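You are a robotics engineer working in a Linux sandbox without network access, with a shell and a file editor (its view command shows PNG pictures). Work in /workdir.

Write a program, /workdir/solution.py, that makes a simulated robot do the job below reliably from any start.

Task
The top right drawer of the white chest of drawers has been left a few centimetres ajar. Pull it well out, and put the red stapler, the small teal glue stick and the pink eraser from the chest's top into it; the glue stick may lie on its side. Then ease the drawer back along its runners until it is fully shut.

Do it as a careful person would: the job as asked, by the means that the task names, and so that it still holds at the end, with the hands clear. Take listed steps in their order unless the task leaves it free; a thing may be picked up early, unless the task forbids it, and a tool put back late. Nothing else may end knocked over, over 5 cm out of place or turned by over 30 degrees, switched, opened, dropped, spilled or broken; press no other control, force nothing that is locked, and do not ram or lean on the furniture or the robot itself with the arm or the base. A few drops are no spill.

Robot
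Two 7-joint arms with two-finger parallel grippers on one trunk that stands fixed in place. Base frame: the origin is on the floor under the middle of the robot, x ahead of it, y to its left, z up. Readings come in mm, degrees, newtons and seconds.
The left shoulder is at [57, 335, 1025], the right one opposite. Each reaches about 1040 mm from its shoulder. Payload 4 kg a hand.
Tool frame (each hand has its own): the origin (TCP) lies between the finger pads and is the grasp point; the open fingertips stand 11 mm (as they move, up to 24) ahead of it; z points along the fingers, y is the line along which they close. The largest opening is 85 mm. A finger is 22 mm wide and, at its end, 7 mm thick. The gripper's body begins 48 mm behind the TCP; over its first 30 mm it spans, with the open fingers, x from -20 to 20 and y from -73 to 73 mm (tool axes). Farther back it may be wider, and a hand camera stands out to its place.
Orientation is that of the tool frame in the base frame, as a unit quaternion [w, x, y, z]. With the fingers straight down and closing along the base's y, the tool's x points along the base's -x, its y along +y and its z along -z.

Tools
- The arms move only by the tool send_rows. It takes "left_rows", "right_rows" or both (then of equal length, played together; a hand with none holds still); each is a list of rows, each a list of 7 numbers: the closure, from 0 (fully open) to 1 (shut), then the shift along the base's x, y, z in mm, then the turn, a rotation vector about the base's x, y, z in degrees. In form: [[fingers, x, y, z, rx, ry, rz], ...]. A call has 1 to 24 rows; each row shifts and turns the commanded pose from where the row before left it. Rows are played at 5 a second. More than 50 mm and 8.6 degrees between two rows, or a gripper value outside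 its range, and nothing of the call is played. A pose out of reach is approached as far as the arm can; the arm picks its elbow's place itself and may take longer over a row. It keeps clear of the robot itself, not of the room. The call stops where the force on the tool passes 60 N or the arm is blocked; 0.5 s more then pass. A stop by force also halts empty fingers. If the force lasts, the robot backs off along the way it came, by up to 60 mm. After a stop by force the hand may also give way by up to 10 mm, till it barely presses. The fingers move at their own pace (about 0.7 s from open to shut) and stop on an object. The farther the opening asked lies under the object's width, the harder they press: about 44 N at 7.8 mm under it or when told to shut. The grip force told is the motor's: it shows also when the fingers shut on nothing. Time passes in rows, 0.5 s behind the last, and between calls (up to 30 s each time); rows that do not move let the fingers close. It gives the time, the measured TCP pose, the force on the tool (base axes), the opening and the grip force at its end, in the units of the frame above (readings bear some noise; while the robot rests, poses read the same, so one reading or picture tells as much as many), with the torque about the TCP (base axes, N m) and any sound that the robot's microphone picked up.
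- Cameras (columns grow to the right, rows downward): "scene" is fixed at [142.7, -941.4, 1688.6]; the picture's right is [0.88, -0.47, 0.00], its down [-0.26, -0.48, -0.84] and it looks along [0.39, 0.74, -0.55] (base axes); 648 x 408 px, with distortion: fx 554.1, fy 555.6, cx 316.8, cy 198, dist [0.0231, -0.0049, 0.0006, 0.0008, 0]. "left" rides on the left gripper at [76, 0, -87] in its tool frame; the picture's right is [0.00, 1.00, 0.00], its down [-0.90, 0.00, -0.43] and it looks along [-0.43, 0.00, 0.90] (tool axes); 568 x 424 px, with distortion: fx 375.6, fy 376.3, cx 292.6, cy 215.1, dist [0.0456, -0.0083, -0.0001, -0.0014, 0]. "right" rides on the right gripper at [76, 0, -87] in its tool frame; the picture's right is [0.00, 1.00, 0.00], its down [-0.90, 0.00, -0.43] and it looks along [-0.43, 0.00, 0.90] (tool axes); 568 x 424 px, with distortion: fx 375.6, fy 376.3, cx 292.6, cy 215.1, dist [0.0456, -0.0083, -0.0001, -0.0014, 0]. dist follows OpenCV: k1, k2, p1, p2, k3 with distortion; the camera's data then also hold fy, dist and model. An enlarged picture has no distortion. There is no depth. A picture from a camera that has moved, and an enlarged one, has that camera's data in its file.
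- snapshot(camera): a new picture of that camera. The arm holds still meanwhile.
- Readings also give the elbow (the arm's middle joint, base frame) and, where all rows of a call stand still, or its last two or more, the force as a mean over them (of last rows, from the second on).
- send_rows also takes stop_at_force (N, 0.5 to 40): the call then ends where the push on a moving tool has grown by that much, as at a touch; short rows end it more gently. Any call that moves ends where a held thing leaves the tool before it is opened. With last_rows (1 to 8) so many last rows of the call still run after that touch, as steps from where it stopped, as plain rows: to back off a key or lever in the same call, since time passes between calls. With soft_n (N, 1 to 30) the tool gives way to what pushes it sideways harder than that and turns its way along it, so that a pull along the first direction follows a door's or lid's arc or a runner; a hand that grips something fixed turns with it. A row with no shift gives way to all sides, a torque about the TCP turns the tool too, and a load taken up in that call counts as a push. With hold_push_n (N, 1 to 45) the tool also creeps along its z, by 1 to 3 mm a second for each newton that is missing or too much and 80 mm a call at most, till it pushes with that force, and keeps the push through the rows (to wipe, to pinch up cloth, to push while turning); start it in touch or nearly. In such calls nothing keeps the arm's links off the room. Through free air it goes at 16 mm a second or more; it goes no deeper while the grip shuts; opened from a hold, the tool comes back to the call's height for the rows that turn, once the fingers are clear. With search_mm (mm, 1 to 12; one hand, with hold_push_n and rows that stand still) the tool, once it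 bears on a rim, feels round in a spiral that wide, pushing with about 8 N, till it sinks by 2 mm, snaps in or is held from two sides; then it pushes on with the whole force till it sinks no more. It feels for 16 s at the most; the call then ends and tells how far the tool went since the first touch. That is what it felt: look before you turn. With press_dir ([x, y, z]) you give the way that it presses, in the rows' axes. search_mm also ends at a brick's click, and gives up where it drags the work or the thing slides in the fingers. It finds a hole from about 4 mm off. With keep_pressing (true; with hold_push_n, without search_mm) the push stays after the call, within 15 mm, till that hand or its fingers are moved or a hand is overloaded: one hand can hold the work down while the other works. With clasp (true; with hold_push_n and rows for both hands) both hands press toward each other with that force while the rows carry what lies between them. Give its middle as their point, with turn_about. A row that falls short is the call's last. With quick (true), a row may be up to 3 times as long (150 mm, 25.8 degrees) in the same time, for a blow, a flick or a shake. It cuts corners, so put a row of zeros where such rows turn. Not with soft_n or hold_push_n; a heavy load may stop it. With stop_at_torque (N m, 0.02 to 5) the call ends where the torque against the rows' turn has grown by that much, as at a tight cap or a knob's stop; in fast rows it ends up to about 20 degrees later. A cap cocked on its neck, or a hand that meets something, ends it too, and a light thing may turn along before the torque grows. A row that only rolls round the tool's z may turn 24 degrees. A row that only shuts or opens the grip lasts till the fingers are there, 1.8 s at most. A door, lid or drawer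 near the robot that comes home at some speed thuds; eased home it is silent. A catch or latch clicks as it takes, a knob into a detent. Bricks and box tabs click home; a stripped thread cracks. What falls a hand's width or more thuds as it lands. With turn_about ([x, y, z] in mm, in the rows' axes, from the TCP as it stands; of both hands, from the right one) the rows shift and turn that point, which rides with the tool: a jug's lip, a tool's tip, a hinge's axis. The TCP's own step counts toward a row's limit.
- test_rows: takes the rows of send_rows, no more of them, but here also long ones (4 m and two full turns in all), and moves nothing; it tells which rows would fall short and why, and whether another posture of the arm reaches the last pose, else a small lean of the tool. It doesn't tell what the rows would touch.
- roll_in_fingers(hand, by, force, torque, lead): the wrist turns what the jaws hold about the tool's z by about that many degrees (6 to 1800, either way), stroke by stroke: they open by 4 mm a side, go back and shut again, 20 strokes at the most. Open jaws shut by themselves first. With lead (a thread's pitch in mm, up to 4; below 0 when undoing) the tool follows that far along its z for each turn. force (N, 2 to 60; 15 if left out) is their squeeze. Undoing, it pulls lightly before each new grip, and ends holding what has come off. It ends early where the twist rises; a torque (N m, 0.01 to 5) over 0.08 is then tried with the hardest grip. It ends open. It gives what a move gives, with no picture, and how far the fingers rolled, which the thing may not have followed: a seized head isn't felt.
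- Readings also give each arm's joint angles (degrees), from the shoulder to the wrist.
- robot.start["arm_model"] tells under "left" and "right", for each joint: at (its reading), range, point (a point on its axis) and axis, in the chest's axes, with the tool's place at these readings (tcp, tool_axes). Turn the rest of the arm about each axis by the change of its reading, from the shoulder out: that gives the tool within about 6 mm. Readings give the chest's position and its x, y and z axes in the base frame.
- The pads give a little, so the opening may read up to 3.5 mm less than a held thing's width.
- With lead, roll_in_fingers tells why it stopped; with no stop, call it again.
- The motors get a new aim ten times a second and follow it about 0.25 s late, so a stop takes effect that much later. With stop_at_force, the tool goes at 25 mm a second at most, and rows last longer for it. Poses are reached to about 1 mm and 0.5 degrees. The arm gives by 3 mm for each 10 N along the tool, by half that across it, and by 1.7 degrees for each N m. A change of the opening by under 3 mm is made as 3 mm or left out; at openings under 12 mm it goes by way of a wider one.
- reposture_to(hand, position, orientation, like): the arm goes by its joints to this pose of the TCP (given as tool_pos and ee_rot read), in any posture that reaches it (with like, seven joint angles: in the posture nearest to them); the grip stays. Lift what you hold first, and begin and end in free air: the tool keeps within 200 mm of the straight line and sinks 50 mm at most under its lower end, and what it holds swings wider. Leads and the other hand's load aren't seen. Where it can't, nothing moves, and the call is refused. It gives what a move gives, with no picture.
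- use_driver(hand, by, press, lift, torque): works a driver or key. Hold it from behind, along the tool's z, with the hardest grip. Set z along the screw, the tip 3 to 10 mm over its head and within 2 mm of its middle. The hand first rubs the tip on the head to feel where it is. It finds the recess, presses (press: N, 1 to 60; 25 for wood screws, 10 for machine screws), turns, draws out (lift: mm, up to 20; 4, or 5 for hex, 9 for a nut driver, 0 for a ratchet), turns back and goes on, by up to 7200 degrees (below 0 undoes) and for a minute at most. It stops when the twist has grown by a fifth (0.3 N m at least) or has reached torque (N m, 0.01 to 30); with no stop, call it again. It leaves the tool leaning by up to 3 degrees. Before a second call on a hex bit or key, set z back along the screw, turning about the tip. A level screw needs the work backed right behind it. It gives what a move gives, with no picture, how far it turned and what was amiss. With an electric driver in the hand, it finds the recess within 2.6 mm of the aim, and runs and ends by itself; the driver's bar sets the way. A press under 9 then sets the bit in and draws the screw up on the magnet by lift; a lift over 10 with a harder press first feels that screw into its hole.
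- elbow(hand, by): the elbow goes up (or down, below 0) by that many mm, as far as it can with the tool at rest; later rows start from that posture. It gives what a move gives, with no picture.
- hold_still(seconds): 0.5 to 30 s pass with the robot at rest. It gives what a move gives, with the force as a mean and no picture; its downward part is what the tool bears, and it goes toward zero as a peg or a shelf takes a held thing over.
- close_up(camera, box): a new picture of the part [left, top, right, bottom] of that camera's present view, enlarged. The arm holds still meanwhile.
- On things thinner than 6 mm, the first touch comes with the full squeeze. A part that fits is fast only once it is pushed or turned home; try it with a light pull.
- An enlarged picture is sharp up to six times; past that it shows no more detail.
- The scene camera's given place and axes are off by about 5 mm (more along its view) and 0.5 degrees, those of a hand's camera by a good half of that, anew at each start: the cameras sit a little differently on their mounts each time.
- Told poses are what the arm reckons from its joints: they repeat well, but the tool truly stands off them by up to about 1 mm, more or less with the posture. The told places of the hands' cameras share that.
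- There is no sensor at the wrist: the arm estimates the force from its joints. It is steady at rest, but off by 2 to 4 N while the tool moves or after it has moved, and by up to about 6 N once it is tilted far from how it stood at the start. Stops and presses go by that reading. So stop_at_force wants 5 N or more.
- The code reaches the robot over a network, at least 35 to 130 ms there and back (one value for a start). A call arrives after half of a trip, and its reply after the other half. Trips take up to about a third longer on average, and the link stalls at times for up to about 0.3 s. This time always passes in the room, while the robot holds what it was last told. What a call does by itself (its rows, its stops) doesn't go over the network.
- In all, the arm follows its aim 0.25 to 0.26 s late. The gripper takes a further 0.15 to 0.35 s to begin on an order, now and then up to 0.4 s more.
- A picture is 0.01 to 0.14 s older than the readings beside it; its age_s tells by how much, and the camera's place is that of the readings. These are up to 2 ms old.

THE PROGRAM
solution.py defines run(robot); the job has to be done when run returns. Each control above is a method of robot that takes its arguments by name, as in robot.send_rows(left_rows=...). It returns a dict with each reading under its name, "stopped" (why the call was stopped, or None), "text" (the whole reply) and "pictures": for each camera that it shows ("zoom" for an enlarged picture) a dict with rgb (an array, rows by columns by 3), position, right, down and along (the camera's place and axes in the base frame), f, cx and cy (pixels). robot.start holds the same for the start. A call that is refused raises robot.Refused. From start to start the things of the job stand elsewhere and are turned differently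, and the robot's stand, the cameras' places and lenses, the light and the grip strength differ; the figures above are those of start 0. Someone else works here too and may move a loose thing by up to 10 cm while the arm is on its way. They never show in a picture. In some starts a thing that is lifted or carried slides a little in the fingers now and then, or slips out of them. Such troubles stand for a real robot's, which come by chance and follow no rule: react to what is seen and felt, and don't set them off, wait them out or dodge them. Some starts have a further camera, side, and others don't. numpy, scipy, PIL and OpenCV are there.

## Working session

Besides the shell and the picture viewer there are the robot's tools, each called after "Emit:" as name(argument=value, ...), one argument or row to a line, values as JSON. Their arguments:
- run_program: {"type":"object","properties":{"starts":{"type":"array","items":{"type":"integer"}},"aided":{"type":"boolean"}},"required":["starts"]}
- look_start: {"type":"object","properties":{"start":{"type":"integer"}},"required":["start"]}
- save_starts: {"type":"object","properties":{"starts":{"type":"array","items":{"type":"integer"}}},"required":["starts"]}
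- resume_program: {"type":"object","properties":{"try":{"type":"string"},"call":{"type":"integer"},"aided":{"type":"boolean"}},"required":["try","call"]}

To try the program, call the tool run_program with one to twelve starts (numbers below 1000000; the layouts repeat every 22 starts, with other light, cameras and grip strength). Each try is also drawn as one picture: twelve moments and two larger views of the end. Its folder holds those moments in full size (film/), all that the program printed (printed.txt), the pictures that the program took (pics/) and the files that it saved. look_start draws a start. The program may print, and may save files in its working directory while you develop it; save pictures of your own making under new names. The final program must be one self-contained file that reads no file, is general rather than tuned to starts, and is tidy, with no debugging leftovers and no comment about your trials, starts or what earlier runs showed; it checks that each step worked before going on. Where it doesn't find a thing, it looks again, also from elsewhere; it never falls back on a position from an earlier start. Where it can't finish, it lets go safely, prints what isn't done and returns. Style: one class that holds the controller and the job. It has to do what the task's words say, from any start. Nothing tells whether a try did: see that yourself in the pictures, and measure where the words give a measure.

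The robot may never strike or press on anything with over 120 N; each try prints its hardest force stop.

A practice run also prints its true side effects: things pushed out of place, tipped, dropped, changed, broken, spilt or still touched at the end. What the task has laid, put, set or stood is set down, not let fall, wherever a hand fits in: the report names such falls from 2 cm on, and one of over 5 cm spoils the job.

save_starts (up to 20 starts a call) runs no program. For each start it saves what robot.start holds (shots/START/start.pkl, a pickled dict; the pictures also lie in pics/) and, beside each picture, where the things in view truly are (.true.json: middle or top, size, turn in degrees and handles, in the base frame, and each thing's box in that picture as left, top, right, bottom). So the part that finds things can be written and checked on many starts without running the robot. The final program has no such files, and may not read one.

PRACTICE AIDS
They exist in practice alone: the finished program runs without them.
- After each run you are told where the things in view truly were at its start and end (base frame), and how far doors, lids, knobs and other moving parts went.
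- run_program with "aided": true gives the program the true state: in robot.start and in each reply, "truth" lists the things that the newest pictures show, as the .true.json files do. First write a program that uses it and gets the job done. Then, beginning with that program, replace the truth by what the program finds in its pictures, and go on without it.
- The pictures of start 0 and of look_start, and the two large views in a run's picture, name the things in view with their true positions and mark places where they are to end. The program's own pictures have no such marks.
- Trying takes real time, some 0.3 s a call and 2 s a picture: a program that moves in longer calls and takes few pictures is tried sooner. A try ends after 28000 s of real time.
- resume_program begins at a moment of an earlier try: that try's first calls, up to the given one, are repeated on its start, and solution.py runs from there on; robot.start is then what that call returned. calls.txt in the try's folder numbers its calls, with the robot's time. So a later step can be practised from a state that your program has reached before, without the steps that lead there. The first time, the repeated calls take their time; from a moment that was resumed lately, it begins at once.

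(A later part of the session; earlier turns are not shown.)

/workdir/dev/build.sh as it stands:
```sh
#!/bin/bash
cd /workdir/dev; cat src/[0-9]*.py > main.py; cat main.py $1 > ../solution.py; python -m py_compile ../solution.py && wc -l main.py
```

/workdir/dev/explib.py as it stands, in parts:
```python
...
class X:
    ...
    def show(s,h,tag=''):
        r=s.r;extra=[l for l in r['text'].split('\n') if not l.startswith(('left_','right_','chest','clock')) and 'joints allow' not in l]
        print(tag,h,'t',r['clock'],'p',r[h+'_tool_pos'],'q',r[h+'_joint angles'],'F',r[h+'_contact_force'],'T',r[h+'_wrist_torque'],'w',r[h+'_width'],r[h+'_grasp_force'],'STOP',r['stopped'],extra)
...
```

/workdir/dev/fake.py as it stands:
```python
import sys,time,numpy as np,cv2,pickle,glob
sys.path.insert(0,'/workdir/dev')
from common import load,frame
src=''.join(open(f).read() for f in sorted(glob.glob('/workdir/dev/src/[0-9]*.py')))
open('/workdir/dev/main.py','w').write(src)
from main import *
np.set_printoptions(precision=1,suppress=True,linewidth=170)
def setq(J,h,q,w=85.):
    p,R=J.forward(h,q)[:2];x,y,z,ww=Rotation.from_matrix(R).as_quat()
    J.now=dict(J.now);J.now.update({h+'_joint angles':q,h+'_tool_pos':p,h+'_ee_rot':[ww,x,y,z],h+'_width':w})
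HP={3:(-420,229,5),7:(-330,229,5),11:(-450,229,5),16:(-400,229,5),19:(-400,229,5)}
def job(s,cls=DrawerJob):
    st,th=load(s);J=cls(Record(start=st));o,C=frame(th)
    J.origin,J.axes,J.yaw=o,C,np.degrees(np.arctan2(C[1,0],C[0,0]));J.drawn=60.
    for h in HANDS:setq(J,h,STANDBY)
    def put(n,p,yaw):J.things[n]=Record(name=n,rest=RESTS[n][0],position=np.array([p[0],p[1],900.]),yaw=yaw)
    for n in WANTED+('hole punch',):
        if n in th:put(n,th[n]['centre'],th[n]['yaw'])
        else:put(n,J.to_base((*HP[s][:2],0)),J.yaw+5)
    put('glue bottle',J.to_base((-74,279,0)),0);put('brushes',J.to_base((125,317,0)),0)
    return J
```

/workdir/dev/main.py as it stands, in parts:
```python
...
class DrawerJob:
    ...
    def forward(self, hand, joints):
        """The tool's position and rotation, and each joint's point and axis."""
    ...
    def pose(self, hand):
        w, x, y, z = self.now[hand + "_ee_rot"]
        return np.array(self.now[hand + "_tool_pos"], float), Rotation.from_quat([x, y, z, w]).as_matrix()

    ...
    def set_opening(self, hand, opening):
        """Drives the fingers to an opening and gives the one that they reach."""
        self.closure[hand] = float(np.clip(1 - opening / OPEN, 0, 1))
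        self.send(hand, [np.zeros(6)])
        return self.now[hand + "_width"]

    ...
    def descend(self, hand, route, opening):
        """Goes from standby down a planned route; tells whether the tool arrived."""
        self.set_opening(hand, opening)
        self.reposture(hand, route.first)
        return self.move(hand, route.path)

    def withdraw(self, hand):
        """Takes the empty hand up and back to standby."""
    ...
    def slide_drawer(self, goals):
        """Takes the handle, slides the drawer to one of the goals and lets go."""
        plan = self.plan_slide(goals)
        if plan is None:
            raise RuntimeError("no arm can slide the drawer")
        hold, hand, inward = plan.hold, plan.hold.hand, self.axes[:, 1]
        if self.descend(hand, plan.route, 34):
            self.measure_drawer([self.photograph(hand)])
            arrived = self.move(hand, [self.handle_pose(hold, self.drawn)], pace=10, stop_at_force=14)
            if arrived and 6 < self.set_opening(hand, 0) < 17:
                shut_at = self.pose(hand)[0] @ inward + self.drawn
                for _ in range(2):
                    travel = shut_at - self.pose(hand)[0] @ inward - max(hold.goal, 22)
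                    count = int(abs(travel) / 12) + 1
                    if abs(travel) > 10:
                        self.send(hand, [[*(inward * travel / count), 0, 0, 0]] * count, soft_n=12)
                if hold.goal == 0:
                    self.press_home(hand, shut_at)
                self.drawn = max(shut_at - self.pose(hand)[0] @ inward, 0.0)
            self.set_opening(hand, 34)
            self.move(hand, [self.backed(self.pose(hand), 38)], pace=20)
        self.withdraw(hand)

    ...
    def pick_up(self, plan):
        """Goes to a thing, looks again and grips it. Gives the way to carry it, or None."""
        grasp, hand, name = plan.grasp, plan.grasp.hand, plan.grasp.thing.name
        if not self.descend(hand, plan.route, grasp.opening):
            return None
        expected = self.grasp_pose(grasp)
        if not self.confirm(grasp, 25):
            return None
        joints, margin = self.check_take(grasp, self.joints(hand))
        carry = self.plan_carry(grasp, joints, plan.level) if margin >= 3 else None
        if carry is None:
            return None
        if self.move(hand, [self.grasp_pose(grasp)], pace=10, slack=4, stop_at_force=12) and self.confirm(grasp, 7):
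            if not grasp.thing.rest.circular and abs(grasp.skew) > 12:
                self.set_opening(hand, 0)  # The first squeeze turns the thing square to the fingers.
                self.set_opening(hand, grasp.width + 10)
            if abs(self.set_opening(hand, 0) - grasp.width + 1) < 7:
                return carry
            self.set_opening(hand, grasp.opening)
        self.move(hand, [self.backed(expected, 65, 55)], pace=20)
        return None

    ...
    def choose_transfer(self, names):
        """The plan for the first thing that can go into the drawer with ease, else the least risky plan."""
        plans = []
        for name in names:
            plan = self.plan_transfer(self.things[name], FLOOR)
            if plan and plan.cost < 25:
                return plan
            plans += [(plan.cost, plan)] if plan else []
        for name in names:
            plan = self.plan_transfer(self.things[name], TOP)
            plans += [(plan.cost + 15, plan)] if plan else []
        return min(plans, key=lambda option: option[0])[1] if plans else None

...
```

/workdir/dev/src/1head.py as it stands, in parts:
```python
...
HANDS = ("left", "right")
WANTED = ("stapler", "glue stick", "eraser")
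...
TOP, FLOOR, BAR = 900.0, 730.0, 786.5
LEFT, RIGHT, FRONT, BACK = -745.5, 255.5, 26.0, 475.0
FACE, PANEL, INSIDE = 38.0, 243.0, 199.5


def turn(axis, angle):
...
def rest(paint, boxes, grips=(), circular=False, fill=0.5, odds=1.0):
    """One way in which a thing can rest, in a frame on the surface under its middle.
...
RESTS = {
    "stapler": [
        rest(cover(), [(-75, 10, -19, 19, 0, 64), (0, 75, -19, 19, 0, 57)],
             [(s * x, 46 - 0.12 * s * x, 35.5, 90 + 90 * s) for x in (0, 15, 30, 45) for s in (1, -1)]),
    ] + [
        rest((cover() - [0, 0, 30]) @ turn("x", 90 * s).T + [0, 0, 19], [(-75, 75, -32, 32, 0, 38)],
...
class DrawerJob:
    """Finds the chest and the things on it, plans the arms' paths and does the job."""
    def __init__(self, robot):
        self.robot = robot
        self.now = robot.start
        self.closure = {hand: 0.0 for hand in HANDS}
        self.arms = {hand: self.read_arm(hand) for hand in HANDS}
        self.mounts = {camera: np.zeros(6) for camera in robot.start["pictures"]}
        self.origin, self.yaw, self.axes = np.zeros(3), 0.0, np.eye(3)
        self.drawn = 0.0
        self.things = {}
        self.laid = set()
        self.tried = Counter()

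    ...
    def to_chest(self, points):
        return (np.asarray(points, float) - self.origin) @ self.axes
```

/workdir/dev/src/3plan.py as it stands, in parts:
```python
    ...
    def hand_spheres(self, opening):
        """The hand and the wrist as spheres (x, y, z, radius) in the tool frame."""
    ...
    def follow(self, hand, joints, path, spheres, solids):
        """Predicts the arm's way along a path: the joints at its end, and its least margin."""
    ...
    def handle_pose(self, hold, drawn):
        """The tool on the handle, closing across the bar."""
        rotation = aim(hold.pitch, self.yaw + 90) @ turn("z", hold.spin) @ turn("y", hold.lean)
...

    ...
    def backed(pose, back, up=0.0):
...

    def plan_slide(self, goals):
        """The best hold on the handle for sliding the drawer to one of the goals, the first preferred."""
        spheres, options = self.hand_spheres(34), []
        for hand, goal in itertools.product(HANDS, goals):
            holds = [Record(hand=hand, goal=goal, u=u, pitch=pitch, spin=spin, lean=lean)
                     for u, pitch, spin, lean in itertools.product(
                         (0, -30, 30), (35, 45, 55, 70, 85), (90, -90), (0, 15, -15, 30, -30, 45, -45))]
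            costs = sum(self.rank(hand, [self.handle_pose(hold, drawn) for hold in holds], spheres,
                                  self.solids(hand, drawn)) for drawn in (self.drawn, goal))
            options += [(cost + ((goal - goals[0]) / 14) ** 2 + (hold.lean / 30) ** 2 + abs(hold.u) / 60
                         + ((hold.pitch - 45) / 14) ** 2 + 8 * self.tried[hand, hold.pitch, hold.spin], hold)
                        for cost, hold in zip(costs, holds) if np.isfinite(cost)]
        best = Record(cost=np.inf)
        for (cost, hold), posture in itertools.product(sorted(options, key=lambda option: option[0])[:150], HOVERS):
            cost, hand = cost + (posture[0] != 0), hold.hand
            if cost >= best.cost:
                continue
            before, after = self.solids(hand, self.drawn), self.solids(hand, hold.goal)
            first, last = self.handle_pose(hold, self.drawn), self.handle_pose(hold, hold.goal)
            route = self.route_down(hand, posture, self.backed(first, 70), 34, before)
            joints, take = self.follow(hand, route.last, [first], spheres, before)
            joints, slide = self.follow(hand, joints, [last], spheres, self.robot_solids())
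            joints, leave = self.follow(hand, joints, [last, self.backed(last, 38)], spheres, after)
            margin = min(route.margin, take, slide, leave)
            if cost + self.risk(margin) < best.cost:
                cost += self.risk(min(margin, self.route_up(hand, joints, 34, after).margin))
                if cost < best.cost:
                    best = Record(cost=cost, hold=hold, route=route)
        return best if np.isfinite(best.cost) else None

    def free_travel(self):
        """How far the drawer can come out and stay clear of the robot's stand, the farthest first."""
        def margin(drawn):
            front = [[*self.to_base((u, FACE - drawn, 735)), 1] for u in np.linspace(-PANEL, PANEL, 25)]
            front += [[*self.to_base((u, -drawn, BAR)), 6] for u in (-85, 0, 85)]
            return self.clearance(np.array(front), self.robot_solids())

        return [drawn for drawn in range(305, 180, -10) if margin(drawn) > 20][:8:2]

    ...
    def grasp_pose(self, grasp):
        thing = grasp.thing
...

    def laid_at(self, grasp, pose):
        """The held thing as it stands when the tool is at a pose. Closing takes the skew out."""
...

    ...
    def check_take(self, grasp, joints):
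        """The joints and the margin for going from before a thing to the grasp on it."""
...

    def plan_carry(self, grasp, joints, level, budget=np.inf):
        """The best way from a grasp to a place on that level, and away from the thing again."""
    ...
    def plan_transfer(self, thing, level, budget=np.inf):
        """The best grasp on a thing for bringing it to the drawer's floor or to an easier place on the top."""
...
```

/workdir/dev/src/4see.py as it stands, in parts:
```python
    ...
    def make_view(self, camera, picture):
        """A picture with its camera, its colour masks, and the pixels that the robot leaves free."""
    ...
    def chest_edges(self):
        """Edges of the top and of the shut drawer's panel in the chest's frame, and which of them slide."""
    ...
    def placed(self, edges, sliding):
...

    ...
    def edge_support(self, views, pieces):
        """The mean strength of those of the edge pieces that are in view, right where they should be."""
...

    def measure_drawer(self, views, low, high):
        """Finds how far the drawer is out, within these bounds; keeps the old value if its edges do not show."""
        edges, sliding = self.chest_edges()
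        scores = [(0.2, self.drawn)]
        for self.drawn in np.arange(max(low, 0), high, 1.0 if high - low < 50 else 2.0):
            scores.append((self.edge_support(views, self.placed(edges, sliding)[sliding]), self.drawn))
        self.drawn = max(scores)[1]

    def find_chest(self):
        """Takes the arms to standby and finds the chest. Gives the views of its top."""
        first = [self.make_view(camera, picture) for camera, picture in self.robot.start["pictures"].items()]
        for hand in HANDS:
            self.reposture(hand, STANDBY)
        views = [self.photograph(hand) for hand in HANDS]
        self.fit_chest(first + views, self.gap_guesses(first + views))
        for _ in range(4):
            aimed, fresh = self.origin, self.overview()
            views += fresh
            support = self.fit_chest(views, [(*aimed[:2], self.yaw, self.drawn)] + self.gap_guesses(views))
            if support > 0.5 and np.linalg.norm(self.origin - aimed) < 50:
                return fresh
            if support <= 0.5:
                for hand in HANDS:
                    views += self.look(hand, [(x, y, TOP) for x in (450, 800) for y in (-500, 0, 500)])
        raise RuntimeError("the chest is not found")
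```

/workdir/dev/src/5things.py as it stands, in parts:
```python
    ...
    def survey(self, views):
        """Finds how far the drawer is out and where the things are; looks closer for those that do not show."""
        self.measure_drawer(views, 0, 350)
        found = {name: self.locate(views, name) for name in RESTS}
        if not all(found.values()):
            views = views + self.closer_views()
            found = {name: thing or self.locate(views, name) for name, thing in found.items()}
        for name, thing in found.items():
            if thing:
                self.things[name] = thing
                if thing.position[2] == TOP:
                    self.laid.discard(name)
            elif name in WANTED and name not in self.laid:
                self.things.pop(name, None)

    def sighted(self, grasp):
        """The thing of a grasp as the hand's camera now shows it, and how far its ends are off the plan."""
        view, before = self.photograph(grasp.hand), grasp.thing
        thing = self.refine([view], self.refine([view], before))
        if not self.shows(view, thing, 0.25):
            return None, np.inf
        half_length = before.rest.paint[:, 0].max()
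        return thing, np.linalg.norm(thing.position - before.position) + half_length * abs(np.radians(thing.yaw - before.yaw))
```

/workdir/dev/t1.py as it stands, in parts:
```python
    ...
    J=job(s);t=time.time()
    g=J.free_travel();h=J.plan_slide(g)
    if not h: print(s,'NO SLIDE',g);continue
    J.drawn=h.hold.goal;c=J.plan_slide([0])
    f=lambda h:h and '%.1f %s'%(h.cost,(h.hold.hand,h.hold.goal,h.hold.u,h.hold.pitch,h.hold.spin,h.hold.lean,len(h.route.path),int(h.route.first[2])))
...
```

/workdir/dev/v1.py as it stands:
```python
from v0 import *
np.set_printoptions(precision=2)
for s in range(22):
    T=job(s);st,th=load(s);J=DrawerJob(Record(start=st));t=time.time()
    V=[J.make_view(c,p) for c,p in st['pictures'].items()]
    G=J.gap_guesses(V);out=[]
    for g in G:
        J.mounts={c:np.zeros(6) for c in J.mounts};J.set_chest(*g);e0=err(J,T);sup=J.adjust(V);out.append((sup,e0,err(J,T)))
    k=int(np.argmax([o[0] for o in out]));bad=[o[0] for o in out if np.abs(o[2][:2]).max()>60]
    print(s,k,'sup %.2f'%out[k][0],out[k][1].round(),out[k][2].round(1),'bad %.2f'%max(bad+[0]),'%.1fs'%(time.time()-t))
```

```bash
cd /workdir/dev; python - <<'E'
p='src/4see.py';s=open(p).read()
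a=s.index('    def measure_drawer(');b=s.index('    def find_chest')
s=s[:a]+'''    def measure_drawer(self, views):
        """Finds how far the drawer is out; keeps the old value if its edges do not show."""
        edges, sliding = self.chest_edges()
        scores = [(0.2, self.drawn)]
        for self.drawn in np.arange(0, 350, 1.5):
            scores.append((self.edge_support(views, self.placed(edges, sliding)[sliding]), self.drawn))
        self.drawn = max(scores)[1]

'''+s[b:]
open(p,'w').write(s)
p='src/5things.py';s=open(p).read()
s=s.replace("self.measure_drawer(views, 0, 350)","self.measure_drawer(views)")
s=s.replace('''        half_length = before.rest.paint[:, 0].max()
        return thing, np.linalg.norm(thing.position - before.position) + half_length * abs(np.radians(thing.yaw - before.yaw))
''','''        swing = before.rest.paint[:, 0].max() * np.radians(thing.yaw - before.yaw)
        return thing, np.hypot(np.linalg.norm(thing.position - before.position), swing)
''')
open(p,'w').write(s)
E
cat > src/6job.py <<'E'
    # ---- The job ----

    def slide_drawer(self, goals):
        """Takes the handle, slides the drawer to one of the goals and lets go. Tells whether it came home."""
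        plan = self.plan_slide(goals)
        if plan is None:
            raise RuntimeError("no arm can slide the drawer")
        hold, hand, inward, home = plan.hold, plan.hold.hand, self.axes[:, 1], False
        if self.descend(hand, plan.route, 34):
            arrived = self.move(hand, [self.handle_pose(hold, self.drawn)], pace=10, stop_at_force=14)
            if arrived and 6 < self.set_opening(hand, 0) < 17:
                shut_at = self.pose(hand)[0] @ inward + self.drawn
                for _ in range(2):
                    travel = shut_at - self.pose(hand)[0] @ inward - max(hold.goal, 22)
                    count = int(abs(travel) / 12) + 1
                    if abs(travel) > 10 and self.now[hand + "_width"] > 6:
                        self.send(hand, [[*(inward * travel / count), 0, 0, 0]] * count, soft_n=12)
                home = hold.goal == 0 and self.press_home(hand, shut_at)
                self.drawn = max(shut_at - self.pose(hand)[0] @ inward, 0.0)
            self.set_opening(hand, 34)
            self.move(hand, [self.backed(self.pose(hand), 38)], pace=20)
        if abs(self.drawn - hold.goal) > 25:
            self.tried[hand, hold.pitch, hold.spin] += 1
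        self.withdraw(hand)
        return home

    def press_home(self, hand, shut_at):
        """Eases the held drawer over the last of its way. Tells whether its catch took or it met its stop."""
        inward = self.axes[:, 1]
        for force in (20, 30, 40):
            left = shut_at - self.pose(hand)[0] @ inward
            if left > 50:
                return False
            self.send(hand, [[*(inward * 3), 0, 0, 0]] * int((max(left, 0) + force / 2 + 6) / 3), stop_at_force=force)
            if "click" in self.now["text"]:
                return True
        return shut_at - self.pose(hand)[0] @ inward < 2

    def open_drawer(self):
        goals = self.free_travel()
        for _ in range(4):
            self.slide_drawer(goals)
            self.survey(self.overview())
            if self.drawn > goals[-1] - 15:
                break
        if self.drawn < 170:
            raise RuntimeError("the drawer does not come out")

    def shut_drawer(self):
        for _ in range(4):
            home, felt = self.slide_drawer([0, 60, 120, 180]), self.drawn
            self.measure_drawer(self.overview())
            if self.drawn < 20:  # The top hides the panel's edges from here on.
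                self.drawn, self.shut = min(felt, 20), home
            if self.shut:
                return
        raise RuntimeError("the drawer does not shut")

    def pick_up(self, plan):
        """Goes to a thing, looks again and grips it. Gives the way to carry it, or None."""
        grasp, hand = plan.grasp, plan.grasp.hand
        if not self.descend(hand, plan.route, grasp.opening):
            return None
        before, (thing, off) = self.pose(hand), self.sighted(grasp)
        if off > 25:
            return None
        grasp.thing = self.things[thing.name] = thing
        joints, margin = self.check_take(grasp, self.joints(hand))
        carry = self.plan_carry(grasp, joints, plan.level) if margin >= 3 else None
        if carry is None:
            return None
        if self.move(hand, [self.grasp_pose(grasp)], pace=10, slack=4, stop_at_force=12) and self.sighted(grasp)[1] < 9:
            if not thing.rest.circular and abs(grasp.skew) > 12:
                self.set_opening(hand, 0)  # The first squeeze turns the thing square to the fingers.
                self.set_opening(hand, grasp.width + 10)
            if 0.5 * grasp.width < self.set_opening(hand, 0) < grasp.width + 6:
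                return carry
            self.set_opening(hand, grasp.opening)
        self.move(hand, [before], pace=20)
        return None

    def holding(self, grasp):
        return self.now[grasp.hand + "_width"] > 0.4 * grasp.width

    def put_down(self, grasp, place, away):
        """Lowers the held thing till it bears, lets go and leaves. Tells whether it was still held."""
        hand = grasp.hand
        for _ in range(3):
            self.move(hand, [self.backed(place, 0, -8)], pace=3, stop_at_force=7)
            if self.pose(hand)[0][2] < place[0][2] + 4 or not self.holding(grasp):
                break
        held = self.holding(grasp)
        self.set_opening(hand, grasp.width + 20)
        self.things[grasp.thing.name] = self.laid_at(grasp, place)
        self.move(hand, [away], pace=20)
        return held

    def bring(self, grasp, carry):
        """Carries the held thing to its place and tells whether it got there; takes it back if the way is barred."""
        hand, start, way = grasp.hand, self.grasp_pose(grasp), carry.path + [self.backed(carry.place, 0, 35)]
        for done, goal in enumerate(way):
            arrived = self.move(hand, [goal], pace=25)
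            if not self.holding(grasp):
                del self.things[grasp.thing.name]
                return False
            if not arrived:
                self.move(hand, way[:done][::-1], pace=15)
                self.put_down(grasp, start, self.backed(start, 65, 55))
                return False
        return self.put_down(grasp, carry.place, carry.away)

    def choose_transfer(self, names):
        """The plan for the first thing that can go into the drawer with ease, else the least risky plan."""
        plans = []
        for name in names:
            plan = self.plan_transfer(self.things[name], FLOOR)
            if plan and plan.cost < 25:
                return plan
            plans += [(plan.cost, plan)] if plan else []
        for name in names:
            if self.things[name].position[2] == TOP and self.tried[name, TOP] < 3:
                plan = self.plan_transfer(self.things[name], TOP)
                plans += [(plan.cost + 15 * (1 + self.tried[name, TOP]), plan)] if plan else []
        return min(plans, key=lambda option: option[0])[1] if plans else None

    def fill_drawer(self):
        """Lays the things into the drawer. One that fell in is taken up and set down, if the hand can get at it."""
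        for _ in range(16):
            plan = self.choose_transfer([name for name in WANTED if name in self.things and name not in self.laid])
            if plan is None:
                break
            grasp, name = plan.grasp, plan.grasp.thing.name
            self.tried.update([(name, grasp.hand, grasp.tilt), (name, plan.level)])
            carry = self.pick_up(plan)
            if carry and self.bring(grasp, carry) and plan.level == FLOOR:
                self.laid.add(name)
            self.withdraw(grasp.hand)
            self.survey(self.overview())

    def let_go(self):
        """Opens any hand that is shut and takes both arms up."""
        for hand in HANDS:
            with contextlib.suppress(RuntimeError, self.robot.Refused):
                if self.closure[hand] == 1:
                    self.set_opening(hand, self.now[hand + "_width"] + 20)
                self.withdraw(hand)

    def run(self):
        try:
            self.survey(self.find_chest())
            self.open_drawer()
            self.fill_drawer()
            self.shut_drawer()
        except (RuntimeError, self.robot.Refused) as trouble:
            print("Stopped:", trouble)
            self.let_go()
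        for name in WANTED:
            if name not in self.things or self.things[name].position[2] != FLOOR:
                print(f"Not done: the {name} is not in the drawer.")
        print("The drawer is shut." if self.shut else "Not done: the drawer is not shut.")


def run(robot):
    DrawerJob(robot).run()
E
sed -i 's/        self.drawn = 0.0$/        self.drawn, self.shut = 0.0, False/' src/1head.py
cat > tail_log.py <<'E'

import pickle,time
np.set_printoptions(precision=0,suppress=True,linewidth=170)
class Logged(DrawerJob):
    def __init__(s,robot):
        super().__init__(robot);s.th={t['name']:t for t in robot.start.get('truth',[])};s.rec=[];s.tag='standby'
    def photograph(s,c):
        r=s.robot.snapshot(camera=c);s.th.update({t['name']:t for t in r.get('truth',[])})
        s.rec.append(dict(cam=c,tag=s.tag,pic=r['pictures'][c],truth=r.get('truth',[]),now={k:v for k,v in s.now.items() if k not in('pictures','truth')},th=dict(s.th)))
        return s.make_view(c,r['pictures'][c])
    def log(s,*a):print(*a,file=open('log.txt','a'))
    def overview(s):s.tag='survey';return super().overview()
    def closer_views(s):s.tag='survey';print('CLOSER',s.now['clock']);return super().closer_views()
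    def fit_chest(s,v,g):
        r=super().fit_chest(v,g);d=s.th.get('top right craft chest drawer')
        s.log('fit %.2f'%r,s.to_chest(d['handles'][0])[:2]+[0,s.drawn] if d else '','%.0f'%s.drawn);return r
    def survey(s,v):
        super().survey(v);o=[]
        for n,t in s.things.items():
            k=[i for i,w in enumerate(RESTS[n]) if w is t.rest][0]
            if n in s.th:
                g=s.th[n];e=np.linalg.norm(t.position[:2]-g['centre'][:2])
                if e>5 or k or (g['tilt']>10 and n!='hole punch'):print('OFF',n,k,'%.0f'%e,s.to_chest(t.position),s.to_chest(g['centre']),'tilt',g['tilt'],s.now['clock'])
            o.append('%s%s%s'%(n[:6],k or '',s.to_chest(t.position)))
        s.log('survey',s.now['clock'],s.drawn,s.th.get('top right craft chest drawer',{}).get('now'),*o)
    def sighted(s,g):
        s.tag='confirm25 '+g.thing.name;r=super().sighted(g);s.log('  sighted %.1f'%r[1])
        if r[1]>7:print('SIGHT',g.thing.name,'%.0f'%r[1],s.now['clock'])
        return r
    def plan_slide(s,g):
        p=super().plan_slide(g);s.log('slide',p and (round(p.cost,1),vars(p.hold)));return p
    def pick_up(s,p):
        g=p.grasp;s.log('pick',g.thing.name,p.level,'cost %.1f'%p.cost,g.hand,g.spot,'tilt',g.tilt,'axis',g.axis,'skew',g.skew,'t',s.now['clock']);c=super().pick_up(p);s.log('  w',s.now[g.hand+'_width'],bool(c))
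        if not c or p.level==TOP:print('PICK',g.thing.name,p.level,bool(c),s.now['clock'])
        return c
    def bring(s,g,c):
        r=super().bring(g,c)
        if not r:print('LOST',g.thing.name,s.now['clock'])
        return r
    def send(s,hand,rows,**o):
        ok=super().send(hand,rows,**o);r=s.now
        extra=[l for l in r['text'].split('\n') if not l.startswith(('left_','right_','chest','clock','truth')) and 'joints allow' not in l and ('heard' in l or 'reach' in l)]
        line=('   ',r['clock'],hand,s.to_chest(r[hand+'_tool_pos']),'F',np.array(r[hand+'_contact_force'])@s.axes,'w',r[hand+'_width'],o,(r['stopped'] or '')[:110],extra)
        if not ok or extra or 'soft_n' in o:s.log(*line)
        if (not ok or extra) and o.get('stop_at_force') not in(7,20):print(*line)
        return ok
    def move(s,hand,path,**o):
        if o.get('stop_at_force')==7:
            ok=super().move(hand,path,**o);d=s.pose(hand)[0][2]-path[0][0][2]-8;s.log('    touch %.1f'%d,ok)
            if abs(d)>4:print('TOUCH %.0f'%d,s.now['clock'])
            return ok
        if not path:return True
        q=s.follow(hand,s.joints(hand),path,s.hand_spheres(30),[])[0];ok=super().move(hand,path,**o)
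        e=np.linalg.norm(s.forward(hand,q)[2][3]-s.forward(hand,s.joints(hand))[2][3]);d=np.linalg.norm(s.pose(hand)[0]-path[-1][0])
        if (ok and e>30) or (d>4 and not s.now['stopped']):s.log('    elbow err %.0f tcp err %.1f'%(e,d),q,s.joints(hand))
        return ok
def run(robot):
    J=Logged(robot)
    try:J.run()
    finally:pickle.dump(J.rec,open('rec.pkl','wb'));J.log('end',J.now['clock'],J.laid,J.drawn)
E
./build.sh tail_log.py; export OMP_NUM_THREADS=1 OPENBLAS_NUM_THREADS=1; python v1.py | awk '{print}' | cut -c1-110
```

```text
1113 main.py
0 0 sup 0.53 [-11.  -8.  -2.  45.] [ 0.1 -0.6 -0.1 60.1] bad 0.31 5.0s
1 0 sup 0.68 [ 4. -4.  0. 45.] [ 4.1 -1.1  0.1 59.9] bad 0.29 6.5s
2 1 sup 0.63 [-14.   8.   0.  70.] [-2.8 -1.6 -0.1 60. ] bad 0.18 7.4s
3 0 sup 0.55 [-15.  -3.   0.  45.] [-2.  -0.3 -0.1 60. ] bad 0.24 5.6s
4 0 sup 0.69 [-14.  -4.   0.  45.] [-0.  -0.9 -0.3 59.8] bad 0.53 5.5s
5 0 sup 0.57 [-11.  -9.   0.  45.] [-4.  -1.7 -0.1 60. ] bad 0.39 7.3s
6 0 sup 0.58 [-13.  -4.   0.  45.] [ 0.7  0.2 -0.1 60.7] bad 0.20 5.5s
7 0 sup 0.47 [-87.  -2.  -2.  45.] [-89.1  -1.1  -0.   60.6] bad 0.47 4.3s
8 0 sup 0.58 [-15. -13.   0.  45.] [-2.8 -2.5 -0.2 60.3] bad 0.14 5.7s
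9 1 sup 0.56 [-14.  -8.   0.  70.] [-3.7 -1.5 -0.1 60.3] bad 0.53 5.0s
10 1 sup 0.55 [-10.   5.   0.  70.] [ 0.2  0.6  0.  60.6] bad 0.29 5.2s
11 4 sup 0.55 [13.  4.  4. 45.] [ 0.5 -6.3  0.  56. ] bad 0.20 5.4s
12 0 sup 0.56 [  3. -12.   0.  45.] [-1.   0.3 -0.2 60. ] bad 0.30 5.6s
13 1 sup 0.55 [-1.  5.  0. 70.] [ 0.5 -1.5 -0.2 60.5] bad 0.47 5.3s
14 0 sup 0.61 [-15.  -6.   0.  45.] [-0.3 -1.8 -0.1 60.2] bad 0.26 5.7s
15 1 sup 0.55 [-1.  4.  0. 70.] [ 2.8  0.6  0.  60.5] bad 0.28 6.7s
16 1 sup 0.61 [-18.   5.   0.  70.] [ 0.5  0.8  0.  60.7] bad 0.29 5.4s
17 0 sup 0.56 [-13.  -4.   0.  45.] [ 0.7  0.8  0.  60.4] bad 0.39 6.0s
18 0 sup 0.63 [10. -6.  0. 45.] [ 0.4 -1.  -0.1 59.5] bad 0.17 6.5s
19 0 sup 0.61 [-14. -13.   0.  45.] [-0.2 -1.2 -0.1 60.1] bad 0.27 5.3s
20 1 sup 0.56 [-16.   9.   0.  70.] [-0.1 -1.1 -0.2 60. ] bad 0.15 6.9s
21 4 sup 0.57 [ -8. 901. -78.  45.] [-18.  901.2 -77.7  24.1] bad 0.57 4.0s
```

Emit:
run_program(
  starts=[0,1,7,9],
  aided=true,
)

```text
start 0: the program ran to its end; ended at 324 s after 156 calls; force stops 0; side effects: none; picture: runs/010_start0/film.png
truly, at the start (base frame, mm): top right craft chest drawer middle [772.0, 73.0, 768.0], slid to 60.0 (shut 0.0, open 343.0); glue stick middle [722.0, 214.0, 948.0], turned 158.0 degrees; top right craft chest drawer inside top [813.0, 115.0, 730.0], turned -45.0 degrees; stapler middle [884.0, 92.0, 916.0], turned 146.0 degrees; eraser middle [678.0, 169.0, 906.0], turned -155.0 degrees; hole punch lever middle [669.0, 307.0, 958.0], turned to -0.0 degrees (shut 0.0, open 16.0); hole punch middle [675.0, 315.0, 919.0], turned -40.0 degrees; top left craft chest drawer middle [469.0, 461.0, 768.0], slid to 0.0 (shut 0.0, open 343.0)
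truly, at the end (base frame, mm): top right craft chest drawer middle [814.0, 116.0, 768.0], slid to 0.0 (shut 0.0, open 343.0)
truly, parts that move: top right craft chest drawer slides from 0 (shut) to 343 (open) mm: 60 at the start, -0 to 304 on the way, 0 at the end; hole punch lever turns from 0 (shut) to 16 (open) degrees: -0 at the start, -0 to -0 on the way, -0 at the end; top left craft chest drawer slides from 0 (shut) to 343 (open) mm: 0 at the start, 0 to 0 on the way, 0 at the end; stapler arm turns from 0 (shut) to 9 (open) degrees: -0 at the start, -0 to -0 on the way, -0 at the end; second right craft chest drawer slides from 0 (shut) to 343 (open) mm: 0 at the start, 0 to 0 on the way, 0 at the end
The drawer is shut.

start 1: the program ran to its end; ended at 357 s after 155 calls; force stops 0; side effects: none; picture: runs/010_start1/film.png
truly, at the start (base frame, mm): top right craft chest drawer middle [547.0, -244.0, 768.0], slid to 60.0 (shut 0.0, open 343.0); glue stick middle [761.0, -83.0, 948.0], turned -58.0 degrees; stapler middle [629.0, -413.0, 916.0], turned 98.0 degrees; eraser middle [479.0, -376.0, 906.0], turned -84.0 degrees; hole punch lever middle [640.0, -25.0, 958.0], turned to -0.0 degrees (shut 0.0, open 16.0); hole punch middle [650.0, -24.0, 919.0], turned -85.0 degrees; stapler arm middle [629.0, -412.0, 941.0], turned to -0.0 degrees (shut 0.0, open 9.0); glue bottle middle [700.0, -170.0, 987.0], turned -82.0 degrees; art brush middle [745.0, -389.0, 1026.0], turned -72.0 degrees; art brush middle [755.0, -383.0, 1026.0], turned -40.0 degrees; art brush middle [753.0, -355.0, 1024.0], turned 5.0 degrees; art brush middle [760.0, -366.0, 1026.0], turned 8.0 degrees; tall glass middle [738.0, -369.0, 975.0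], turned -90.0 degrees
truly, at the end (base frame, mm): top right craft chest drawer middle [607.0, -244.0, 768.0], slid to 0.0 (shut 0.0, open 343.0); glue stick middle [606.0, -327.0, 779.0], turned -88.0 degrees; stapler middle [613.0, -177.0, 746.0], turned -60.0 degrees; eraser middle [579.0, -244.0, 736.0], turned -135.0 degrees; art brush middle [745.0, -389.0, 1026.0], turned -72.0 degrees; art brush middle [755.0, -383.0, 1026.0], turned -40.0 degrees; art brush middle [753.0, -355.0, 1024.0], turned 5.0 degrees
truly, parts that move: top right craft chest drawer slides from 0 (shut) to 343 (open) mm: 60 at the start, 0 to 226.6 on the way, 0 at the end; hole punch lever turns from 0 (shut) to 16 (open) degrees: -0 at the start, -0 to -0 on the way, -0 at the end; stapler arm turns from 0 (shut) to 9 (open) degrees: -0 at the start, -0 to -0 on the way, -0 at the end; second right craft chest drawer slides from 0 (shut) to 343 (open) mm: 0 at the start, 0 to 0 on the way, 0 at the end; top left craft chest drawer slides from 0 (shut) to 343 (open) mm: 0 at the start, 0 to 0 on the way, 0 at the end
The drawer is shut.

start 7: the program ran to its end; ended at 371 s after 181 calls; force stops 0; side effects: none; picture: runs/010_start7/film.png
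truly, at the start (base frame, mm): top right craft chest drawer middle [701.0, 285.0, 768.0], slid to 60.0 (shut 0.0, open 343.0); glue stick middle [617.0, 471.0, 948.0], turned -4.0 degrees; stapler middle [821.0, 373.0, 916.0], turned -148.0 degrees; eraser middle [700.0, 499.0, 906.0], turned -93.0 degrees; glue bottle middle [757.0, 445.0, 987.0], turned -37.0 degrees
truly, at the end (base frame, mm): top right craft chest drawer middle [743.0, 328.0, 768.0], slid to 0.0 (shut 0.0, open 343.0)
truly, parts that move: top right craft chest drawer slides from 0 (shut) to 343 (open) mm: 60 at the start, -0 to 296.5 on the way, 0 at the end; hole punch lever turns from 0 (shut) to 16 (open) degrees: -0 at the start, -0 to -0 on the way, -0 at the end; stapler arm turns from 0 (shut) to 9 (open) degrees: -0 at the start, -0 to -0 on the way, -0 at the end; second right craft chest drawer slides from 0 (shut) to 343 (open) mm: 0 at the start, 0 to 0 on the way, 0 at the end; top left craft chest drawer slides from 0 (shut) to 343 (open) mm: 0 at the start, 0 to 0 on the way, 0 at the end
SIGHT stapler inf 112.3
PICK stapler 730.0 False 114.2
The drawer is shut.

start 9: the program ran to its end; ended at 324 s after 158 calls; force stops 0; side effects: none; picture: runs/010_start9/film.png
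truly, at the start (base frame, mm): top right craft chest drawer middle [807.0, 109.0, 768.0], slid to 60.0 (shut 0.0, open 343.0); glue stick middle [452.0, 410.0, 948.0], turned -170.0 degrees; top right craft chest drawer inside top [848.0, 150.0, 730.0], turned -45.0 degrees; stapler middle [718.0, 154.0, 916.0], turned 119.0 degrees; eraser middle [691.0, 353.0, 906.0], turned -101.0 degrees; hole punch lever middle [547.0, 499.0, 958.0], turned to -0.0 degrees (shut 0.0, open 16.0); hole punch middle [553.0, 507.0, 919.0], turned -40.0 degrees; stapler arm middle [718.0, 156.0, 941.0], turned to -0.0 degrees (shut 0.0, open 9.0); top left craft chest drawer middle [504.0, 496.0, 768.0], slid to 0.0 (shut 0.0, open 343.0); glue bottle middle [863.0, 269.0, 987.0], turned -37.0 degrees
truly, at the end (base frame, mm): top right craft chest drawer middle [849.0, 151.0, 768.0], slid to -0.0 (shut 0.0, open 343.0); hole punch lever middle [547.0, 499.0, 958.0], turned to -0.0 degrees (shut 0.0, open 16.0)
truly, parts that move: top right craft chest drawer slides from 0 (shut) to 343 (open) mm: 60 at the start, -0 to 301.9 on the way, -0 at the end; hole punch lever turns from 0 (shut) to 16 (open) degrees: -0 at the start, -0 to -0 on the way, -0 at the end; stapler arm turns from 0 (shut) to 9 (open) degrees: -0 at the start, -0 to -0 on the way, -0 at the end; top left craft chest drawer slides from 0 (shut) to 343 (open) mm: 0 at the start, 0 to 0 on the way, 0 at the end; second right craft chest drawer slides from 0 (shut) to 343 (open) mm: 0 at the start, 0 to 0 on the way, 0 at the end; second left craft chest drawer slides from 0 (shut) to 343 (open) mm: 0 at the start, 0 to 0 on the way, 0 at the end
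TOUCH 5 232.2
TOUCH 5 233.6
TOUCH 5 234.8
The drawer is shut.
```

```bash
cd /workdir/runs; cat 010_start7/log.txt | cut -c1-230; grep -E "slide|soft|fit" 010_start1/log.txt | cut -c1-200; grep -B4 -A3 "touch 4\|touch 5" 010_start9/log.txt | cut -c1-200 | head -20
```

```text
fit 0.67 [-0.  0.] 60
fit 0.69 [-0. -1.] 60
survey 39.9 58.5 60.0 staple[ 22. 272. 900.] glue s[-191.  198.  900.] eraser[-153.  277.  900.] hole p[-564.  230.  900.] glue b[-74. 279. 900.] brushe[124. 316. 900.]
slide (np.float64(2.8), {'hand': 'left', 'goal': 305, 'u': 0, 'pitch': 35, 'spin': 90, 'lean': 0})
    66.8 left [  -0. -299.  789.] F [ 0. 10.  1.] w 11.2 {'soft_n': 12}  []
    elbow err 4 tcp err 9.3 [ 72.  49.   8.  89.  31.  61. -42.] [ 73.  48.   7.  89.  31.  61. -42.]
survey 96.4 297.0 296.5 staple[ 22. 272. 900.] glue s[-192.  197.  900.] eraser[-153.  277.  900.] hole p[-564.  230.  900.] glue b[-75. 280. 900.] brushe[124. 316. 900.]
pick stapler 730.0 cost 7.0 left [45.  0. 41.] tilt 24 axis 180 skew 8 t 96.4
  sighted 1.1
  sighted inf
  w 79.3 False
survey 138.9 297.0 296.5 staple[-19. 188. 900.] glue s[-191.  198.  900.] eraser[-153.  277.  900.] hole p[-564.  230.  900.] glue b[-74. 280. 900.] brushe[124. 315. 900.]
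pick stapler 730.0 cost 2.1 left [15.  0. 44.] tilt 12 axis 180 skew 0 t 138.9
  sighted 1.1
  sighted 0.8
  w 35.1 True
    163.2 left [-40. -58. 776.] F [-0. -0. -2.] w 35.1 {'stop_at_force': 7} stopped in row 14 (left hand): the force on the tool changed by as much as was asked; the commanded pose now l []
    touch 1.3 False
survey 191.5 297.0 296.5 staple[-29. -47. 730.] glue s[-192.  198.  900.] eraser[-153.  277.  900.] hole p[-564.  230.  900.] glue b[-75. 280. 900.] brushe[124. 316. 900.]
pick glue stick 730.0 cost 1.8 left [ 0  0 74] tilt 12 axis 0 skew 0 t 191.5
  sighted 0.7
  sighted 0.3
  w 24.7 True
    218.2 left [ 81. -57. 803.] F [-1.  0. -0.] w 24.7 {'stop_at_force': 7} stopped in row 15 (left hand): the force on the tool changed by as much as was asked; the commanded pose now l []
    touch -1.0 False
survey 246.5 297.0 296.5 staple[-29. -47. 730.] glue s[ 81. -56. 730.] eraser[-153.  277.  900.] hole p[-564.  229.  900.] glue b[-75. 280. 900.] brushe[123. 315. 900.]
pick eraser 730.0 cost 16.7 left [ 0.  0. 24.] tilt 45 axis 270 skew -16 t 246.5
  sighted 0.8
  sighted 0.7
  w 45.2 True
    282.1 left [  40. -149.  756.] F [-1. -2.  0.] w 45.2 {'stop_at_force': 7} stopped in row 14 (left hand): the force on the tool changed by as much as was asked; the commanded pose now l []
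    touch 1.3 False
survey 313.6 297.0 296.5 staple[-29. -47. 730.] glue s[ 82. -56. 730.] eraser[  43. -148.  730.] hole p[-564.  230.  900.] glue b[-74. 279. 900.] brushe[123. 314. 900.]
slide (np.float64(7.1), {'hand': 'left', 'goal': 0, 'u': 0, 'pitch': 55, 'spin': 90, 'lean': 0})
    338.9 left [ -0. -31. 788.] F [ -8. -10.   2.] w 11.2 {'soft_n': 12}  []
    342.2 left [  0.  -3. 788.] F [-4. -5.  1.] w 11.2 {'stop_at_force': 20} stopped in row 14 (left hand): the force on the tool changed by as much as was asked; the commanded pose now l ['heard: click']
end 370.7 {'stapler', 'eraser', 'glue stick'} 0.5099899105330223
fit 0.69 [-1.  2.] 60
fit 0.70 [-1.  0.] 60
slide (np.float64(19.4), {'hand': 'left', 'goal': 235, 'u': 0, 'pitch': 35, 'spin': 90, 'lean': 45})
    77.9 left [  -3. -227.  788.] F [ 1. 10. -0.] w 11.5 {'soft_n': 12}  []
slide (np.float64(16.4), {'hand': 'left', 'goal': 0, 'u': 0, 'pitch': 35, 'spin': 90, 'lean': 45})
    322.1 left [ -3. -32. 789.] F [ -6. -12.   3.] w 11.5 {'soft_n': 12}  []
  sighted 0.8
  sighted 0.3
  w 41.2 True
    232.2 left [  80. -105.  761.] F [-0.  0. -0.] w 41.2 {'stop_at_force': 7} stopped in row 14 (left hand): the force on the tool changed by as much as was asked; the commanded pose now l []
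    touch 5.1 False
    233.6 left [  80. -105.  761.] F [1. 1. 0.] w 41.2 {'stop_at_force': 7} stopped in row 4 (left hand): the force on the tool changed by as much as was asked; the commanded pose now li []
    touch 5.0 False
    234.8 left [  80. -105.  761.] F [-1.  1. -0.] w 41.2 {'stop_at_force': 7} stopped in row 4 (left hand): the force on the tool changed by as much as was asked; the commanded pose now li []
    touch 5.1 False
survey 261.8 301.5 301.9 staple[-80. -59. 730.] glue s[-118. -151.  730.] eraser[  82. -105.  730.] hole p[-462.  230.  900.] glue b[-74. 280. 900.] brushe[124. 317. 900.]
slide (np.float64(7.4), {'hand': 'right', 'goal': 0, 'u': 30, 'pitch': 35, 'spin': 90, 'lean': 0})
    elbow err 37 tcp err 1.5 [-39.  36. -42. 129. -91.   4.  52.] [-44.  40. -51. 130. -67.  -4.  29.]
```

View /workdir/runs/010_start1/film.png

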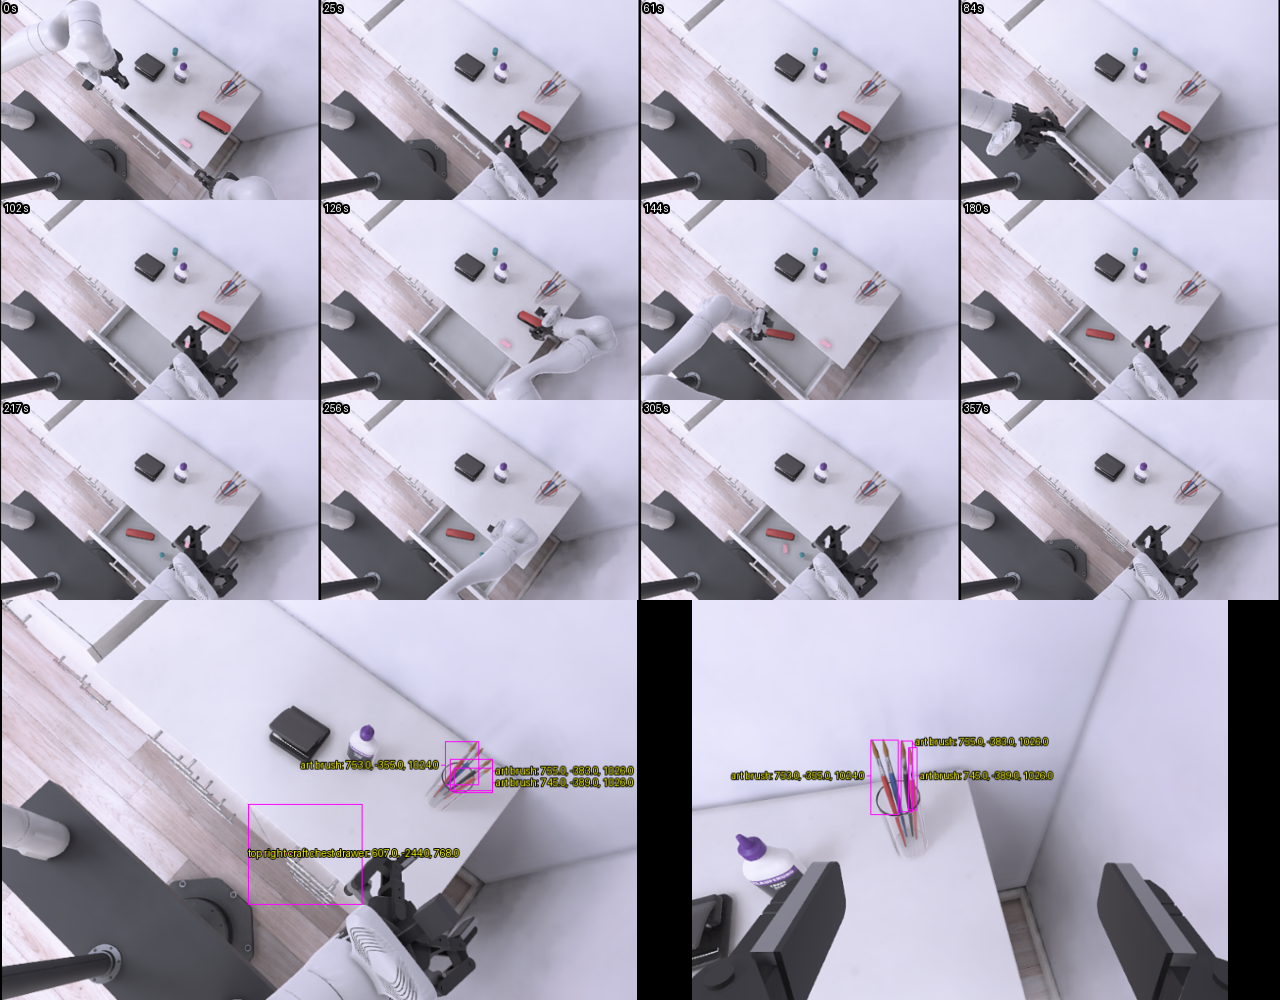

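```bash
cd /workdir/dev; python - <<'E'
p='src/3plan.py';s=open(p).read()
s=s.replace('''    def plan_slide(self, goals):
        """The best hold on the handle for sliding the drawer to one of the goals, the first preferred."""''','''    def plan_slide(self, ideal, goals):
        """The best hold on the handle for sliding the drawer to one of the goals, near the ideal."""''')
s=s.replace("((goal - goals[0]) / 14) ** 2","((goal - ideal) / 14) ** 2")
s=s.replace("for drawn in range(305, 180, -10) if margin(drawn) > 20][:8:2]","for drawn in range(WELL_OUT, 180, -10) if margin(drawn) > 20][:7]")
open(p,'w').write(s)
p='src/1head.py';s=open(p).read()
s=s.replace("FACE, PANEL, INSIDE = 38.0, 243.0, 199.5\n","FACE, PANEL, INSIDE = 38.0, 243.0, 199.5\nWELL_OUT = 305\n")
open(p,'w').write(s)
p='src/6job.py';s=open(p).read()
s=s.replace("def slide_drawer(self, goals):","def slide_drawer(self, ideal, goals):").replace("self.plan_slide(goals)","self.plan_slide(ideal, goals)")
s=s.replace("self.slide_drawer(goals)","self.slide_drawer(WELL_OUT, goals)").replace("self.slide_drawer([0, 60","self.slide_drawer(0, [0, 60")
s=s.replace("if abs(travel) > 10 and","if abs(travel) > 5 and")
open(p,'w').write(s)
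E
sed -i 's/def plan_slide(s,g):/def plan_slide(s,i,g):/; s/super().plan_slide(g)/super().plan_slide(i,g)/' tail_log.py
sed -i 's/J.plan_slide(g)/J.plan_slide(305,g)/; s/J.plan_slide(\[0\])/J.plan_slide(0,[0])/' t1.py
export OMP_NUM_THREADS=1 OPENBLAS_NUM_THREADS=1; ONLY=1 python t1.py 1 18 4 | cut -c1-200;./build.sh tail_log.py
```

```text
1 open 32.4 ('left', 245, -30, 35, 90, 45, 1, -80) shut 21.6 ('right', 0, -30, 35, -90, -45, 1, -80) 20.3s
18 open 1.3 ('right', 305, 0, 45, 90, 0, 1, 0) shut 4.9 ('right', 0, 0, 55, 90, 0, 1, 0) 1.4s
4 open 2.9 ('right', 305, 30, 35, 90, 0, 1, 0) shut 7.5 ('right', 0, 30, 35, 90, 0, 1, 0) 6.0s
1114 main.py
```

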